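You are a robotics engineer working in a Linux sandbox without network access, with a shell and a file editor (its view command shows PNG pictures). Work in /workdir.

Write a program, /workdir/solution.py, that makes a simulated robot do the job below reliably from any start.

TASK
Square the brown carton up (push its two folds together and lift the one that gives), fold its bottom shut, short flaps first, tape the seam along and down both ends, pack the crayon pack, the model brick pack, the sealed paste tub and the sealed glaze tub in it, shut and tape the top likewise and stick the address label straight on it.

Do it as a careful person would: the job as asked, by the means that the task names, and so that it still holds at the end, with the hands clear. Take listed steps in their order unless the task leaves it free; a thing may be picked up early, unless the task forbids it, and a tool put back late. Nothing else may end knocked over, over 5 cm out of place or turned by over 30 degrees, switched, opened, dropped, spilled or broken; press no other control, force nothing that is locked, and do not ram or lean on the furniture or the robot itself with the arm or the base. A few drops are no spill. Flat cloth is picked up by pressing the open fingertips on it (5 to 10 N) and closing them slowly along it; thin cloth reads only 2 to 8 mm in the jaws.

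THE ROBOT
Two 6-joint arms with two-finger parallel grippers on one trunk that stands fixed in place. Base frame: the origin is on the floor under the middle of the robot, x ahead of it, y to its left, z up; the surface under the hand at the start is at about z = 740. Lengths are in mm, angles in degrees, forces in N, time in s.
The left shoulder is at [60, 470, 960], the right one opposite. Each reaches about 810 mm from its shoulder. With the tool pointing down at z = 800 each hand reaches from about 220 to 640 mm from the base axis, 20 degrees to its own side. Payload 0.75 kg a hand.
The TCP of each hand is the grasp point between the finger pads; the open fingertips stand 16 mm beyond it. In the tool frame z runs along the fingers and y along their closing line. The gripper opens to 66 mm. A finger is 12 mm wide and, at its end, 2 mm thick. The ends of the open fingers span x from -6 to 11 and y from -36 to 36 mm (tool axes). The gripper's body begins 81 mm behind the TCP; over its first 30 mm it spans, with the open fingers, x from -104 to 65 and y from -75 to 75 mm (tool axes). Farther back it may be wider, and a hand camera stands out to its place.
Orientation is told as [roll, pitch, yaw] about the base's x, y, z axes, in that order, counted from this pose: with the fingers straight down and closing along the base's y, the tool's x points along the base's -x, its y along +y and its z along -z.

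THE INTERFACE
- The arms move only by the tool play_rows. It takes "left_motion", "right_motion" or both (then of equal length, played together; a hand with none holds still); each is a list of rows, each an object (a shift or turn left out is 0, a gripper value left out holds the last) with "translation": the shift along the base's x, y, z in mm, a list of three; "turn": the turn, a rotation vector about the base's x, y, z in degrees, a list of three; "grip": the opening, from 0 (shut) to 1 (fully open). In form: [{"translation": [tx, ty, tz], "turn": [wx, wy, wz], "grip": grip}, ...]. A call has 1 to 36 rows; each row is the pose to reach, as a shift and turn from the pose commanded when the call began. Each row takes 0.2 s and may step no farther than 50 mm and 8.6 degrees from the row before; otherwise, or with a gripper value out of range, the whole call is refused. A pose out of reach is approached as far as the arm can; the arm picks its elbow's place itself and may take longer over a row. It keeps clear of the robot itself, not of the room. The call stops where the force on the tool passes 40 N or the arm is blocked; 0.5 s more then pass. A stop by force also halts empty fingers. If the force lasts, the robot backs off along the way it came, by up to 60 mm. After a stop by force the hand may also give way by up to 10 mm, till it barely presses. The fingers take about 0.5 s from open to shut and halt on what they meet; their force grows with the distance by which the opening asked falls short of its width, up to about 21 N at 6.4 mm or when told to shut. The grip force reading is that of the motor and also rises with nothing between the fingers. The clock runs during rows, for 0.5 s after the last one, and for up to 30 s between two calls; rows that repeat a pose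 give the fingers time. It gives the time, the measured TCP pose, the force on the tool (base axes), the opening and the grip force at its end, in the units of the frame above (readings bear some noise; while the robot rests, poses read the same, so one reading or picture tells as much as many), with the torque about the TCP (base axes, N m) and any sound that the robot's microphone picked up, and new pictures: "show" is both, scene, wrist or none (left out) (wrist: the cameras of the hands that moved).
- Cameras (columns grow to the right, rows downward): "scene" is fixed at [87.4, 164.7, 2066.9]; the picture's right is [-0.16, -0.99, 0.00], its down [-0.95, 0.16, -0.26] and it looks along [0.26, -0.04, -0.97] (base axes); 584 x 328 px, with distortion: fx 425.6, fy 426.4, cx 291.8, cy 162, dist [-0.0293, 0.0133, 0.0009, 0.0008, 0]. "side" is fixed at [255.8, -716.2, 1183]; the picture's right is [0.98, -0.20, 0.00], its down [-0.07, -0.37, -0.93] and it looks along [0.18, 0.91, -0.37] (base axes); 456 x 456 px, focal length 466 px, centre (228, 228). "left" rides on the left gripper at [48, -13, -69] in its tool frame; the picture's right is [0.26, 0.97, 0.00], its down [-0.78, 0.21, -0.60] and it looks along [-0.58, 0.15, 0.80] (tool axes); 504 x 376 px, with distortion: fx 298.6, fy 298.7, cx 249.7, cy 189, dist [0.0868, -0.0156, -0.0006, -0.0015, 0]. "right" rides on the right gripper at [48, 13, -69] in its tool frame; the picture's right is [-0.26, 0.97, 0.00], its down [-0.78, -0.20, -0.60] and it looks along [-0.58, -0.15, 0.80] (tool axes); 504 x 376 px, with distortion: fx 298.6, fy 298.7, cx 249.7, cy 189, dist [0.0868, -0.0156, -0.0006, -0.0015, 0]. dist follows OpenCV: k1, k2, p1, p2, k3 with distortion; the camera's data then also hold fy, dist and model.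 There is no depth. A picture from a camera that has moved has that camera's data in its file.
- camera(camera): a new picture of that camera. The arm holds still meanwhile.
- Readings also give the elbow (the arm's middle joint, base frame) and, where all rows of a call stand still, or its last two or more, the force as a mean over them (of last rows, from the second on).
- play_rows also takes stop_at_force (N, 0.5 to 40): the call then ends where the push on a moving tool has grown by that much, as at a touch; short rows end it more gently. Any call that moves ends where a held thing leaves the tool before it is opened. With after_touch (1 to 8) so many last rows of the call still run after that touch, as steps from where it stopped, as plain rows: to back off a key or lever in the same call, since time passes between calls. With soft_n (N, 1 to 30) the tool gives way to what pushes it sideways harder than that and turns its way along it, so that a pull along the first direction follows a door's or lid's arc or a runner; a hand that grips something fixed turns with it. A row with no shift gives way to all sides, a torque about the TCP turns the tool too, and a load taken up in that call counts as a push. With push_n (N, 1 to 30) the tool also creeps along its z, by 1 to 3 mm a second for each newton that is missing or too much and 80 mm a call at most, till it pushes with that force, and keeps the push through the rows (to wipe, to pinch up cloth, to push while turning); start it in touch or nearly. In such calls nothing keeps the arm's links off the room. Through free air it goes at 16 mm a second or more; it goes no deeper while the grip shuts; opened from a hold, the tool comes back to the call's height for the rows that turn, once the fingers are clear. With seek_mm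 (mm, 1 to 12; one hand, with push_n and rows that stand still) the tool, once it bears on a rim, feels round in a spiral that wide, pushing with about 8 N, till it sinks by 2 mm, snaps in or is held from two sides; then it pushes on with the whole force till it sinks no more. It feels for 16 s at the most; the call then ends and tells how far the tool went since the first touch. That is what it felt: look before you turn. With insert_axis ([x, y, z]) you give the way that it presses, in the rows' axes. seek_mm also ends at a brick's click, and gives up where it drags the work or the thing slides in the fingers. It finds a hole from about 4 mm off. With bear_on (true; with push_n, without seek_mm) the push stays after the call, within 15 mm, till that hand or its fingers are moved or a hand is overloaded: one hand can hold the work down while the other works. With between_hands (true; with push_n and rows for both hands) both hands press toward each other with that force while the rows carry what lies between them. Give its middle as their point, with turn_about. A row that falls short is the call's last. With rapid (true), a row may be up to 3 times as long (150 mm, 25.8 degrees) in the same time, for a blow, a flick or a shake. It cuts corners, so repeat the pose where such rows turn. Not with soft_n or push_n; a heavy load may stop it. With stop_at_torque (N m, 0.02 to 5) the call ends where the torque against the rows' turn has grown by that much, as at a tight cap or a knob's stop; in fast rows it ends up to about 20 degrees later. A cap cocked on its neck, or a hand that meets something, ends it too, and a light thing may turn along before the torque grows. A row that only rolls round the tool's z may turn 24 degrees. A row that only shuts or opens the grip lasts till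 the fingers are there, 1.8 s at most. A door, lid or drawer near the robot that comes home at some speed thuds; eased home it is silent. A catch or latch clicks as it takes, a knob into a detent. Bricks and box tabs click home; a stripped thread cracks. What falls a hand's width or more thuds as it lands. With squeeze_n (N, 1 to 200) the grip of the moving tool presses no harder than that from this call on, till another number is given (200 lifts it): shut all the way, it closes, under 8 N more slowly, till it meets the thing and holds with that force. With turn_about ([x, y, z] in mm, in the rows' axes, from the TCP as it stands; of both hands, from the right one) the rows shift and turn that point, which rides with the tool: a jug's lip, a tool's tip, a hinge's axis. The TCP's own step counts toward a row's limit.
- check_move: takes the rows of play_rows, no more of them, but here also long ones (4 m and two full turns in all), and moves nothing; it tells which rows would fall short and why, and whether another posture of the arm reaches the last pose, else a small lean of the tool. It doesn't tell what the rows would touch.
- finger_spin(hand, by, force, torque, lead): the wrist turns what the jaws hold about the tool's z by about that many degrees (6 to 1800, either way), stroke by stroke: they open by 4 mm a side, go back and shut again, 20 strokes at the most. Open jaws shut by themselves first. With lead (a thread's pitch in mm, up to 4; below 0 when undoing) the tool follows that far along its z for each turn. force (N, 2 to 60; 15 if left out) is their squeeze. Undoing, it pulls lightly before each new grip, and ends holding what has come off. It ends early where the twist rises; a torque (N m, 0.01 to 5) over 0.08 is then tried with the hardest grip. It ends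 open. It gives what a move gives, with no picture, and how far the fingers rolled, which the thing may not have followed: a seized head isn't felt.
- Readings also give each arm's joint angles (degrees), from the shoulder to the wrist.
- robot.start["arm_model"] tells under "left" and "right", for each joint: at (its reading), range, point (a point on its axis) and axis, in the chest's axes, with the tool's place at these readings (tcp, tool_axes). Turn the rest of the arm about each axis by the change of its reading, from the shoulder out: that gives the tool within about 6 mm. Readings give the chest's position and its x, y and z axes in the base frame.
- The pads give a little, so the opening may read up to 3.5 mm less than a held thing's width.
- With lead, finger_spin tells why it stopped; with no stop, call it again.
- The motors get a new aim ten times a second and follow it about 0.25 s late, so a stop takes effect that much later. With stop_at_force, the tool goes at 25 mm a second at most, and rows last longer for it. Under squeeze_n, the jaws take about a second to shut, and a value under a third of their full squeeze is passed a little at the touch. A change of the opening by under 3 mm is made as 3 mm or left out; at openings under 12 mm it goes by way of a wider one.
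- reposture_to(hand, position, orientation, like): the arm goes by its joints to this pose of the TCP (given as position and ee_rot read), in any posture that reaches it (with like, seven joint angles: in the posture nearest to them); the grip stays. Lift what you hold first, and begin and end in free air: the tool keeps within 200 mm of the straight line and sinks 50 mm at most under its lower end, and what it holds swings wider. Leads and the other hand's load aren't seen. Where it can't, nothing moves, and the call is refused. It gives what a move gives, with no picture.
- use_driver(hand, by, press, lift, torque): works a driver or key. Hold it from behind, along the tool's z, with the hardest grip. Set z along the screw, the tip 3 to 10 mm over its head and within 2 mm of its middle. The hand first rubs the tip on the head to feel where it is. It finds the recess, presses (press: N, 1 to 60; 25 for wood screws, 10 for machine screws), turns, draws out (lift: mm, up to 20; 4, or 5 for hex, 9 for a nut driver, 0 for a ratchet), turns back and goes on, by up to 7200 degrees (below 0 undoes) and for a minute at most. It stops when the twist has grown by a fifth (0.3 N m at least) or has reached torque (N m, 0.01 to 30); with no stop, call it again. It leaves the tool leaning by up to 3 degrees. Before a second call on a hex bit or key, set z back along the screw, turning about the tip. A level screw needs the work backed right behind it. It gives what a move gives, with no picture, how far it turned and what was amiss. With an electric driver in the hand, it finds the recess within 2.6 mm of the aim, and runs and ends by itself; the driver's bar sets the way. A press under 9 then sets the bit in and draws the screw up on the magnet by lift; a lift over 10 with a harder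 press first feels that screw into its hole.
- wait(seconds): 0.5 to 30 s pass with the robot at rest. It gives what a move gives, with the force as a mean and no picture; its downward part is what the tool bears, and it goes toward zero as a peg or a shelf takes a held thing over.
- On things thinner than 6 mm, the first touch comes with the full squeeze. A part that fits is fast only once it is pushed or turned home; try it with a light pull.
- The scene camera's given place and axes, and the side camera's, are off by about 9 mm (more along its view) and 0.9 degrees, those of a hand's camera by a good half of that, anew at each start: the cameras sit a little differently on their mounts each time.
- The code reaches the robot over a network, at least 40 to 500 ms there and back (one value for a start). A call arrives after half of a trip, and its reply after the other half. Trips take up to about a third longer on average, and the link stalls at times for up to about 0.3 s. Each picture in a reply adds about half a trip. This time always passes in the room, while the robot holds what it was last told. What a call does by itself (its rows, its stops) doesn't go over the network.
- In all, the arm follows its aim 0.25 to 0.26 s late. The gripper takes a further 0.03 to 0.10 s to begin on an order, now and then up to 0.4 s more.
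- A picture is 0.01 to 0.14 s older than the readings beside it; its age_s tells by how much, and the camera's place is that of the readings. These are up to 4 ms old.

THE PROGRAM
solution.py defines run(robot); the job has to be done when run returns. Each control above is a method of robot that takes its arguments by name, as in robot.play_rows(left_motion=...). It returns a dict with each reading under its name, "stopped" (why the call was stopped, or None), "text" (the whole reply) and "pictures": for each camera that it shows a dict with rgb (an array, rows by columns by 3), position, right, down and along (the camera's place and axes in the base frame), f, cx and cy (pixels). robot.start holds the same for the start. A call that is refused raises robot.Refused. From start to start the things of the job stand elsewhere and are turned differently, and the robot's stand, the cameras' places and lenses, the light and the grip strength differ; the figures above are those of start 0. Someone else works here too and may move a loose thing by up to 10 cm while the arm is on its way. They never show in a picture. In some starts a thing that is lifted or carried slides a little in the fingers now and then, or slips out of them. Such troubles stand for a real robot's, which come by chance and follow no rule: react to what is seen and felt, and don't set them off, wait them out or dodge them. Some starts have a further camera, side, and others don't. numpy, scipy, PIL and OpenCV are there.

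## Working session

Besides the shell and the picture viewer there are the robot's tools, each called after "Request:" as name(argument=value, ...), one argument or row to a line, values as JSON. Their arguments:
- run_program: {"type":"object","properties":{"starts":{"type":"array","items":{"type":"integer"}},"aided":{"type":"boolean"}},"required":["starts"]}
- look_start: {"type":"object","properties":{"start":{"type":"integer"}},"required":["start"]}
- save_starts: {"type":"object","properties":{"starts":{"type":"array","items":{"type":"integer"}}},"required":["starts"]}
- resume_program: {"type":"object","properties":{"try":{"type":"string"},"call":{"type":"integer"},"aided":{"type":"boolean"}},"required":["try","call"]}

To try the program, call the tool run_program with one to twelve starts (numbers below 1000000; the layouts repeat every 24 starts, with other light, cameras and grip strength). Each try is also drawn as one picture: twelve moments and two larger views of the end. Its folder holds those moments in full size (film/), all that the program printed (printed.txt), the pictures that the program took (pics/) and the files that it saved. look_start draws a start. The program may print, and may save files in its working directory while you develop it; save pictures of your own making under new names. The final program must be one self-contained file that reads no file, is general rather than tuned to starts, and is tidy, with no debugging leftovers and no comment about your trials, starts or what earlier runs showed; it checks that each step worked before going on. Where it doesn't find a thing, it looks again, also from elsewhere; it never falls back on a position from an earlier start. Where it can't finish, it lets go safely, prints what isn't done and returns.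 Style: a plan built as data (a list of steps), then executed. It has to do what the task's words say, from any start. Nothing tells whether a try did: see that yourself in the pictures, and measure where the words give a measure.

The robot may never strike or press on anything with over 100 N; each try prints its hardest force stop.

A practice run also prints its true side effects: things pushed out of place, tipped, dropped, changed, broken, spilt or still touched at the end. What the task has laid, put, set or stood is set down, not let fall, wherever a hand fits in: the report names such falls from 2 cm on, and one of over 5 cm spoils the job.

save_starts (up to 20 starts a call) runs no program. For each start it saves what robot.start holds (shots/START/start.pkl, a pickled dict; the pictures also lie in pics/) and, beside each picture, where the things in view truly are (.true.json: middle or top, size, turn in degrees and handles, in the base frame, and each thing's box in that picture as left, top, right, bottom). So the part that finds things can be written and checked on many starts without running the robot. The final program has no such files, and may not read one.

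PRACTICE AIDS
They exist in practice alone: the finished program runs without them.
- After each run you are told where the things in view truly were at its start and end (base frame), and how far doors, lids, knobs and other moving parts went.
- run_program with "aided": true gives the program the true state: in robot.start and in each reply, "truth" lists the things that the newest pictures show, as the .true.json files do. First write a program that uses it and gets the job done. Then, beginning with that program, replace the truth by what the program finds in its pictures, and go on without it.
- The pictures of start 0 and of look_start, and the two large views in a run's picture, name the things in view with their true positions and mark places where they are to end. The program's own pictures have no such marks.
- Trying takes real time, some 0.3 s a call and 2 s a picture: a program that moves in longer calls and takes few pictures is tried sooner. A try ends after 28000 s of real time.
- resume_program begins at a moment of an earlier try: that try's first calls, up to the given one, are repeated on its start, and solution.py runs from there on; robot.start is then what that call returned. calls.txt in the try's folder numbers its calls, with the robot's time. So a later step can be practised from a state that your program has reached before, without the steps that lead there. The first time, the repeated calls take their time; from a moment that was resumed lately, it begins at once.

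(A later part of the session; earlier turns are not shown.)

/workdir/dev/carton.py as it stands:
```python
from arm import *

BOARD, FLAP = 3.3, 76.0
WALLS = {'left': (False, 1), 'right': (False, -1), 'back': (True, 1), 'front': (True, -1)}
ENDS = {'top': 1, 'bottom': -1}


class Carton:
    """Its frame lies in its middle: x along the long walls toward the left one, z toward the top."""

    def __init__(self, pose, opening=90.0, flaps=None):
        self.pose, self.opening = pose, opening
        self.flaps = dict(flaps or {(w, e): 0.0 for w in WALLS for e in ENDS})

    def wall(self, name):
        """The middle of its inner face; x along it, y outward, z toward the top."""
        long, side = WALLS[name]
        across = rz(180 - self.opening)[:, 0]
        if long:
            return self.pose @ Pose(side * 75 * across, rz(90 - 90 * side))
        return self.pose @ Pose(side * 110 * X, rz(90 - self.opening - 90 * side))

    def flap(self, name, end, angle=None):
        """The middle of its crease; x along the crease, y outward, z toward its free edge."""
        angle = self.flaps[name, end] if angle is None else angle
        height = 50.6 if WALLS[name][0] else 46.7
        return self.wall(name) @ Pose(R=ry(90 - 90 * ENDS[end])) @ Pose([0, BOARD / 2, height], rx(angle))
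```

```bash
cd /workdir; wc -l src/*.py dev/*.py
```

```text
   321 src/arm.py
   112 src/carton.py
   231 src/eyes.py
   124 src/find.py
   426 src/job.py
   249 src/moves.py
    19 src/plan.py
   243 src/sight.py
    86 src/things.py
    98 src/world.py
    15 dev/an_err.py
    36 dev/an_err2.py
    15 dev/an_fr2.py
    17 dev/an_fric.py
    23 dev/an_pack.py
    52 dev/an_tape.py
    22 dev/an_tape2.py
   290 dev/arm.py
    27 dev/carton.py
     7 dev/crop.py
   436 dev/dbg.py
    49 dev/dry.py
    30 dev/exp_cal.py
    61 dev/fit_finger.py
    66 dev/fit_flat.py
    80 dev/harness.py
    29 dev/lay.py
   178 dev/lib0.py
    17 dev/mkcal.py
    13 dev/mont.py
    15 dev/off.py
    26 dev/rect.py
    17 dev/top.py
    24 dev/vis0.py
    50 dev/viz.py
   103 dev/world.py
  3607 total
```

```bash
cd /workdir; cat src/arm.py src/carton.py
```

```text
import numpy as np, cv2
from scipy.optimize import least_squares
from scipy.spatial.transform import Rotation

A = np.array
X, Y, Z = np.eye(3)
DOWN = np.diag([-1.0, 1.0, -1.0])
TABLE = 740.0


def unit(v):
    v = np.asarray(v, float)
    return v / np.linalg.norm(v)


def rx(a):
    c, s = np.cos(np.radians(a)), np.sin(np.radians(a))
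    return A([[1.0, 0, 0], [0, c, -s], [0, s, c]])


def ry(a):
    c, s = np.cos(np.radians(a)), np.sin(np.radians(a))
    return A([[c, 0, s], [0, 1.0, 0], [-s, 0, c]])


def rz(a):
    c, s = np.cos(np.radians(a)), np.sin(np.radians(a))
    return A([[c, -s, 0], [s, c, 0], [0, 0, 1.0]])


def turn(w):
    return cv2.Rodrigues(np.radians(np.asarray(w, float)))[0]


def turn_of(R):
    return np.degrees(Rotation.from_matrix(R).as_rotvec())


def wrap(a, period=360.0):
    return (a + period / 2) % period - period / 2


class Pose:
    """A place (mm) and three axes (the columns of R)."""

    def __init__(self, p=(0, 0, 0), R=None):
        self.p = np.asarray(p, float)
        self.R = np.eye(3) if R is None else R

    def __matmul__(self, other):
        return Pose(self.p + self.R @ other.p, self.R @ other.R)

    def __call__(self, points):
        return self.p + np.asarray(points, float) @ self.R.T

    def __add__(self, shift):
        return Pose(self.p + np.asarray(shift, float), self.R)

    def inv(self):
        return Pose(-self.R.T @ self.p, self.R.T)

    def toward(self, other, share):
        return Pose(self.p + (other.p - self.p) * share, turn(turn_of(other.R @ self.R.T) * share) @ self.R)

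    def apart(self, other):
        return np.linalg.norm(other.p - self.p), np.linalg.norm(turn_of(other.R @ self.R.T))


def axes(z, y):
    """Tool axes with the fingers along z and the closing line as near to y as may be."""
    z = unit(z)
    y = unit(np.asarray(y, float) - z * (z @ y))
    return np.column_stack([np.cross(y, z), y, z])


def tilt(bearing, angle, roll=0):
    """Tool axes with the fingers tipped from straight down toward a bearing."""
    return rz(bearing) @ ry(-angle) @ DOWN @ rz(roll)


def tip_at(place, R, x=2.8, y=0.0):
    """The pose that brings a point at the fingers' ends to this place."""
    return Pose(A(place, float) - R @ A([x, y, 16]), R)


def bearing_of(v):
    return np.degrees(np.arctan2(v[1], v[0]))


class Failed(Exception):
    pass


class Unreachable(Failed):
    pass


class Stopped(Failed):
    pass


LIMITS = A([[-175, 175], [-104, 70], [8, 178], [-175, 175], [-105, 126], [-175, 175]], float)
UPPER, FORE, HAND = np.hypot(60, 300), 300.0, 199.7
GIVE = A([.69, .16, .15, .7, .5, 6.0])
FRICTION, LOAD_FRICTION = A([.1, .2, .33, .22, .22, 0]), A([0, .6, 0, 0, 0, 0])


class Arm:
    def __init__(self, name):
        self.name = name
        self.side = 1.0 if name == 'right' else -1.0
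        self.shoulder = A([60, -470 * self.side, 960.0])
        self.error = np.zeros(11)
        along = unit([-.5765, -.152 * self.side, .8028])
        self.mount = Pose([48.1, 12.8 * self.side, -69.7], axes(along, np.cross(along, [-.2556 * self.side, .9668, 0])))
        self.q = self.goal = self.aim = None
        self.trim = np.zeros(6)
        self.gap = 66.0
        self.force = np.zeros(3)
        self.take(None)

    def take(self, name, carried=(), load=None, point=(2.8, 0, 16)):
        """What the hand holds: its balls, its mass and the middle of that, and the point that it presses with (tool axes)."""
        self.holds, self.carried, self.load, self.point = name, A(carried, float).reshape(-1, 4), load, A(point, float)

    def chain(self, q):
        g = self.side
        upper = rz(g * q[0]) @ ry(q[1])
        fore = upper @ ry(q[2])
        elbow = self.shoulder + upper @ A([60, 0, 300.0])
        wrist = elbow + fore[:, 2] * FORE
        rolled = fore @ rz(g * q[3])
        R = rolled @ ry(q[4]) @ rz(g * q[5])
        joints = [g * Z, upper[:, 1], upper[:, 1], g * fore[:, 2], rolled[:, 1], g * R[:, 2]]
        return Pose(wrist + R[:, 2] * HAND, R), elbow, wrist, joints

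    def solve(self, pose, near):
        w = pose.p - pose.R[:, 2] * HAND - self.shoulder
        d = np.linalg.norm(w)
        if not 60 < d < UPPER + FORE - .01:
            raise Unreachable(self.name)
        swing = np.degrees(np.arctan2(w[1], w[0]))
        lean = np.degrees(np.arctan2(np.hypot(w[0], w[1]), w[2]))
        lift = lean - np.degrees(np.arccos((UPPER ** 2 + d * d - FORE ** 2) / (2 * UPPER * d)) + np.arctan2(60, 300))
        fore = lean + np.degrees(np.arccos((FORE ** 2 + d * d - UPPER ** 2) / (2 * FORE * d)))
        M = (rz(swing) @ ry(fore)).T @ pose.R
        bend = np.degrees(np.arccos(np.clip(M[2, 2], -1, 1)))
        roll, spin = np.degrees(np.arctan2([M[1, 2], M[2, 1]], [M[0, 2], -M[2, 0]])) * self.side
        both = [A([swing * self.side, lift, fore - lift, wrap(roll + k), s * bend, wrap(spin + k)])
                for s, k in ((1, 0), (-1, 180))]
        return min(both, key=lambda q: np.abs(q - near)[3:].sum())

    def base(self, error):
        R = turn([error[9], error[10], 0])
        return Pose(self.shoulder - R @ self.shoulder + error[6:9], R)

    def fk(self, q, error=None):
        error = self.error if error is None else error
        return self.base(error) @ self.chain(q + error[:6])[0]

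    def ik(self, pose, near=None):
        near = A([0, 0, 0, 0, 60.0, 0]) if near is None else near
        return self.solve(self.base(self.error).inv() @ pose, near + self.error[:6]) - self.error[:6]

    def sag(self, q, force=np.zeros(3)):
        """How far the joints give under the arm's weight, its load and a force that it exerts."""
        tool, elbow, wrist, joints = self.chain(q)
        loads = [(-7.8 * Z, self.shoulder * .35 + elbow * .65, 1), (-7.4 * Z, elbow * .45 + wrist * .55, 2),
                 (-6.9 * Z, tool([-15, 0, -130]), 5), (-force, tool(self.point), 5)]
        if self.load:
            loads.append((-9.81 * self.load[0] * Z, tool(self.load[1]), 5))
        pivots = A([self.shoulder, self.shoulder, elbow, wrist, wrist, wrist])
        torque = sum((np.cross(at - pivots, f) * joints).sum(1) * (np.arange(6) <= last) for f, at, last in loads)
        return GIVE * torque / 1000

    def motor_aim(self, q, force, drift=0.0):
        """What to command so that the joints get to q, drifting that way (-1 to 1) against their friction."""
        sag = self.sag(q, force)
        return self.chain(q - sag + (FRICTION + LOAD_FRICTION * np.abs(sag)) * drift + self.trim)[0]

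    @property
    def pose(self):
        return self.fk(self.q)

    @property
    def target(self):
        return self.fk(self.goal)


def room(q):
    return np.minimum(q - LIMITS[:, 0], LIMITS[:, 1] - q).min()


class Rig:
    def __init__(self, robot):
        self.robot = robot
        self.L, self.R = Arm('left'), Arm('right')
        self.arms = (self.L, self.R)
        self.stopped, self.sounds = None, ''
        self.read(robot.start)
        for arm in self.arms:
            arm.goal = arm.q
            arm.aim = arm.chain(arm.q - arm.sag(arm.q))[0]

    def read(self, reply):
        self.reply = reply
        for arm in self.arms:
            q = np.delete(A(reply[arm.name + '_joint angles'], float), 2)
            R = Rotation.from_euler('xyz', reply[arm.name + '_ee_rot'], degrees=True).as_matrix() @ DOWN
            try:
                fine = arm.solve(Pose(reply[arm.name + '_position'], R), q)
            except Unreachable:
                fine = q
            arm.q = fine if np.abs(fine - q).max() < .4 else q
            arm.gap = reply[arm.name + '_finger_gap']

    def sync(self, arm, q):
        """Command a pose outright, so that the shifts which follow start from a known one."""
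        aim = arm.motor_aim(q, arm.force) if np.abs(q - arm.q).max() < 12 else None
        arm.goal = q if aim else arm.q
        aim = aim or arm.motor_aim(arm.q, arm.force)
        angles = Rotation.from_matrix(aim.R @ DOWN).as_euler('xyz', degrees=True)
        try:
            self.read(self.robot.reposture_to(hand=arm.name, position=aim.p.tolist(), orientation=angles.tolist(), like=np.insert(arm.goal, 2, 0).tolist()))
        except self.robot.Refused:
            if not self.stopped:
                return
        arm.aim = aim

    def play(self, tracks, grips=None, hold=0, forces=None, persist=4, **options):
        """tracks: each arm's joint angles, row by row; forces: what each is to exert by the end, or stage by stage."""
        count = max(len(t) for t in tracks.values())
        rows = {}
        for arm, track in tracks.items():
            track = list(track) + [track[-1]] * (count + hold - len(track))
            given = np.vstack([arm.force, (forces or {}).get(arm, arm.force)])
            at = np.arange(1, len(track) + 1) / count * (len(given) - 1)
            ramp = np.column_stack([np.interp(at, range(len(given)), f) for f in given.T])
            rows[arm], drift = [(arm.goal, arm.force, arm.aim)], np.zeros(6)
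            for q, force in zip(track, ramp):
                drift = np.clip(drift + (q - rows[arm][-1][0]) / .06, -1, 1)
                rows[arm].append((q, force, arm.motor_aim(q, force, drift)))
        for i in range(count + hold, 0, -1):
            parts = int(max(max(A(r[i - 1][2].apart(r[i][2])) / [48, 8.3]) for r in rows.values())) + 1
            for r in rows.values():
                (q0, _, aim0), (q, force, aim) = r[i - 1:i + 1]
                r[i:i] = [(q0 + (q - q0) * k / parts, force, aim0.toward(aim, k / parts)) for k in range(1, parts)]
        self.sounds = ''
        done, count = 1, len(rows[arm])
        while done < count:
            end = min(count, done + 34)
            for arm in rows:
                end = next((i for i in range(done + 1, end) if arm.aim.apart(rows[arm][i][2])[1] > 165), end)
            call = {}
            for arm in rows:
                arm.goal, arm.force, last = rows[arm][end - 1]
                aims = [row[2] for row in rows[arm][done:end]] + [last, arm.motor_aim(arm.goal, arm.force)]
                grip = {'grip': float(np.clip(grips[arm] / 66, 0, 1))} if grips and arm in grips else {}
                call[arm.name + '_motion'] = [dict(translation=(aim.p - arm.aim.p).tolist(), turn=turn_of(aim.R @ arm.aim.R.T).tolist(), **grip) for aim in aims]
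                arm.aim = aims[-1]
            self.read(self.robot.play_rows(**call, **options))
            self.stopped = self.reply['stopped']
            self.sounds += ''.join(line for line in self.reply['text'].splitlines() if line.startswith('heard'))
            if not self.stopped:
                done = end
            elif 'left the tool' in self.stopped and persist and not any(arm.holds and self.empty(arm) for arm in rows):
                done = min(done + int(self.stopped.split()[3]) - 1, count - 1)
                for arm in self.arms:
                    if arm in rows:
                        arm.goal, arm.force, _ = rows[arm][done - 1]
                    self.sync(arm, arm.goal)
                persist -= 1
            else:
                for arm in self.arms if 'measured one' in self.stopped else rows:
                    arm.force, arm.trim = np.zeros(3), np.zeros(6)
                    self.sync(arm, arm.q)
                raise Stopped(self.stopped)

    def empty(self, arm):
        return arm.gap < 8

    def tracks(self, paths, speed, spin):
        paths = {arm: list(p) if isinstance(p, (list, tuple)) else [p] for arm, p in paths.items()}
        legs = max(len(p) for p in paths.values())
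        paths = {arm: [arm.target] + p + [p[-1]] * (legs - len(p)) for arm, p in paths.items()}
        tracks = {arm: [arm.goal] for arm in paths}
        for i in range(legs):
            n = max(max(d / speed, a / spin) for d, a in (p[i].apart(p[i + 1]) for p in paths.values()))
            n = max(1, int(np.ceil(n * 5)))
            for arm, p in paths.items():
                for k in range(1, n + 1):
                    q = arm.ik(p[i].toward(p[i + 1], k / n), tracks[arm][-1])
                    if room(q) < 0 or np.abs(q - tracks[arm][-1]).max() > 40:
                        raise Unreachable(f'{arm.name} {q.round()}')
                    tracks[arm].append(q)
        return {arm: t[1:] for arm, t in tracks.items()}

    def move(self, paths, speed=100, spin=25, **options):
        self.play(self.tracks(paths, speed, spin), **options)

    def swing(self, goals, **options):
        """Straight in joint space."""
        n = 1
        for arm, q in goals.items():
            arm.trim = np.zeros(6)
            poses = [arm.fk(arm.goal + (q - arm.goal) * u) for u in np.linspace(0, 1, 11)]
            n = max(n, max(max(d / 30, a / 6) for d, a in (a.apart(b) for a, b in zip(poses, poses[1:]))) * 10)
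        n = int(np.ceil(n))
        self.play({arm: [arm.goal + (q - arm.goal) * k / n for k in range(1, n + 1)] for arm, q in goals.items()}, **options)

    def settle(self, *arms, tries=3, within=1.0):
        for _ in range(tries):
            off = [arm for arm in arms if any(A(arm.pose.apart(arm.target)) > [within, .4])]
            if not off:
                break
            for arm in off:
                arm.trim = arm.trim + np.clip(arm.goal - arm.q, -3, 3)
            self.play({arm: [arm.goal] for arm in off}, hold=1)

    def grip(self, gaps, hold=3, **options):
        self.play({arm: [arm.goal] for arm in gaps}, grips=gaps, hold=hold, **options)
from arm import *

# ---------------------------------------------------------------- the carton

BOARD, FLAP = 3.3, 76.0
LENGTH, WIDTH, HEIGHT = 226.6, 156.6, 104.6
WALLS = {'left': (False, 1), 'right': (False, -1), 'back': (True, 1), 'front': (True, -1)}
LONG, SHORT = ('front', 'back'), ('left', 'right')
ENDS = {'top': 1, 'bottom': -1}
CORNERS = A([(x, y, z) for x in (-.5, .5) for y in (-.5, .5) for z in (-.5, .5)])


def border(points):
    """A face's lines, anticlockwise as seen from outside: start, end and a point within."""
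    return np.stack([points, np.roll(points, -1, 0), np.broadcast_to(points.mean(0), points.shape)], 1)


class Block:
    def __init__(self, pose, size):
        self.pose, self.size = pose, A(size, float)

    @property
    def corners(self):
        return self.pose(CORNERS * self.size)

    def rim(self, spacing=12):
        """Points along its edges."""
        corners = self.corners
        edges = [(corners[i], corners[i | bit]) for i in range(8) for bit in (1, 2, 4) if not i & bit]
        return np.vstack([np.linspace(a, b, int(np.linalg.norm(b - a) / spacing) + 2) for a, b in edges])

    def distance(self, points):
        over = np.abs(self.pose.inv()(points)) - self.size / 2
        return (np.linalg.norm(np.maximum(over, 0), axis=1) + np.minimum(over.max(1), 0)).min(initial=1e3)

    @property
    def borders(self):
        """Those of its two faces across y; each face's low one comes first."""
        return np.vstack([border(self.corners[face]) for face in ([0, 4, 5, 1], [6, 2, 3, 7])])


class Carton:
    """Its frame lies in its middle: x along the long walls toward the left one, z toward the top."""

    def __init__(self, pose, opening=90.0, flaps=None):
        self.pose, self.opening = pose, opening
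        self.flaps = dict(flaps or {(w, e): 0.0 for w in WALLS for e in ENDS})

    def at(self, pose):
        return Carton(pose, self.opening, self.flaps)

    def opened(self, opening, anchor):
        """At another opening, with the anchor wall where it is."""
        other = Carton(self.pose, opening, self.flaps)
        return other.at(self.pose + (self.wall(anchor).p - other.wall(anchor).p))

    def turned_over(self):
        """The same carton with its ends, and its long walls, named the other way round."""
        swap = {'top': 'bottom', 'bottom': 'top', 'front': 'back', 'back': 'front'}
        return Carton(self.pose @ Pose(R=rx(180)), 180 - self.opening, {(swap.get(w, w), swap[e]): a for (w, e), a in self.flaps.items()})

    def set(self, walls, angle):
        self.flaps.update({(wall, 'top'): angle for wall in walls})

    def angles(self, walls):
        return A([self.flaps[wall, 'top'] for wall in walls])

    @property
    def corners(self):
        return np.vstack([block.corners for block in self.blocks().values()])

    @property
    def hull(self):
        corners = self.pose.inv()(self.corners)
        return Block(self.pose @ Pose((corners.max(0) + corners.min(0)) / 2), np.ptp(corners, axis=0))

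    def wall(self, name):
        """The middle of its inner face; x along it, y outward, z toward the top."""
        long, side = WALLS[name]
        across = rz(180 - self.opening)[:, 0]
        if long:
            return self.pose @ Pose(side * 75 * across, rz(90 - 90 * side))
        return self.pose @ Pose(side * 110 * X, rz(90 - self.opening - 90 * side))

    def flap(self, name, end, angle=None):
        """The middle of its crease; x along the crease, y outward, z toward its free edge."""
        angle = self.flaps[name, end] if angle is None else angle
        height = 50.6 if name in LONG else 46.7
        return self.wall(name) @ Pose(R=ry(90 - 90 * ENDS[end])) @ Pose([0, BOARD / 2, height], rx(angle))

    def leaf(self, name, end, angle=None):
        return Block(self.flap(name, end, angle) @ Pose([0, 0, FLAP / 2]), [213.2 if name in LONG else 143.2, BOARD, FLAP])

    def blocks(self):
        found = {}
        for name in WALLS:
            found[name] = Block(self.wall(name) @ Pose([0, BOARD / 2, 0]), [220, BOARD, 101.2] if name in LONG else [150, BOARD, 93.4])
            for end in ENDS:
                found[name, end] = self.leaf(name, end)
        return found

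    def shape(self, like=None):
        """Its lines, without those along folds that lie flat in like, and the blocks that may hide them."""
        like, blocks, lines = like or self, self.blocks(), []
        for key, block in blocks.items():
            if key in WALLS:
                plain = [k for k, end in ((0, 'bottom'), (2, 'top')) if abs(like.flaps[key, end]) < 20]
                plain += [1 if key in LONG else 3] * (like.opening < 20)
            else:
                plain = [0] * (abs(like.flaps[key]) < 20)
            lines.append(np.delete(block.borders, plain + [4 + (4 - k) % 4 for k in plain], 0))
        return np.vstack(lines), list(blocks.values())
```

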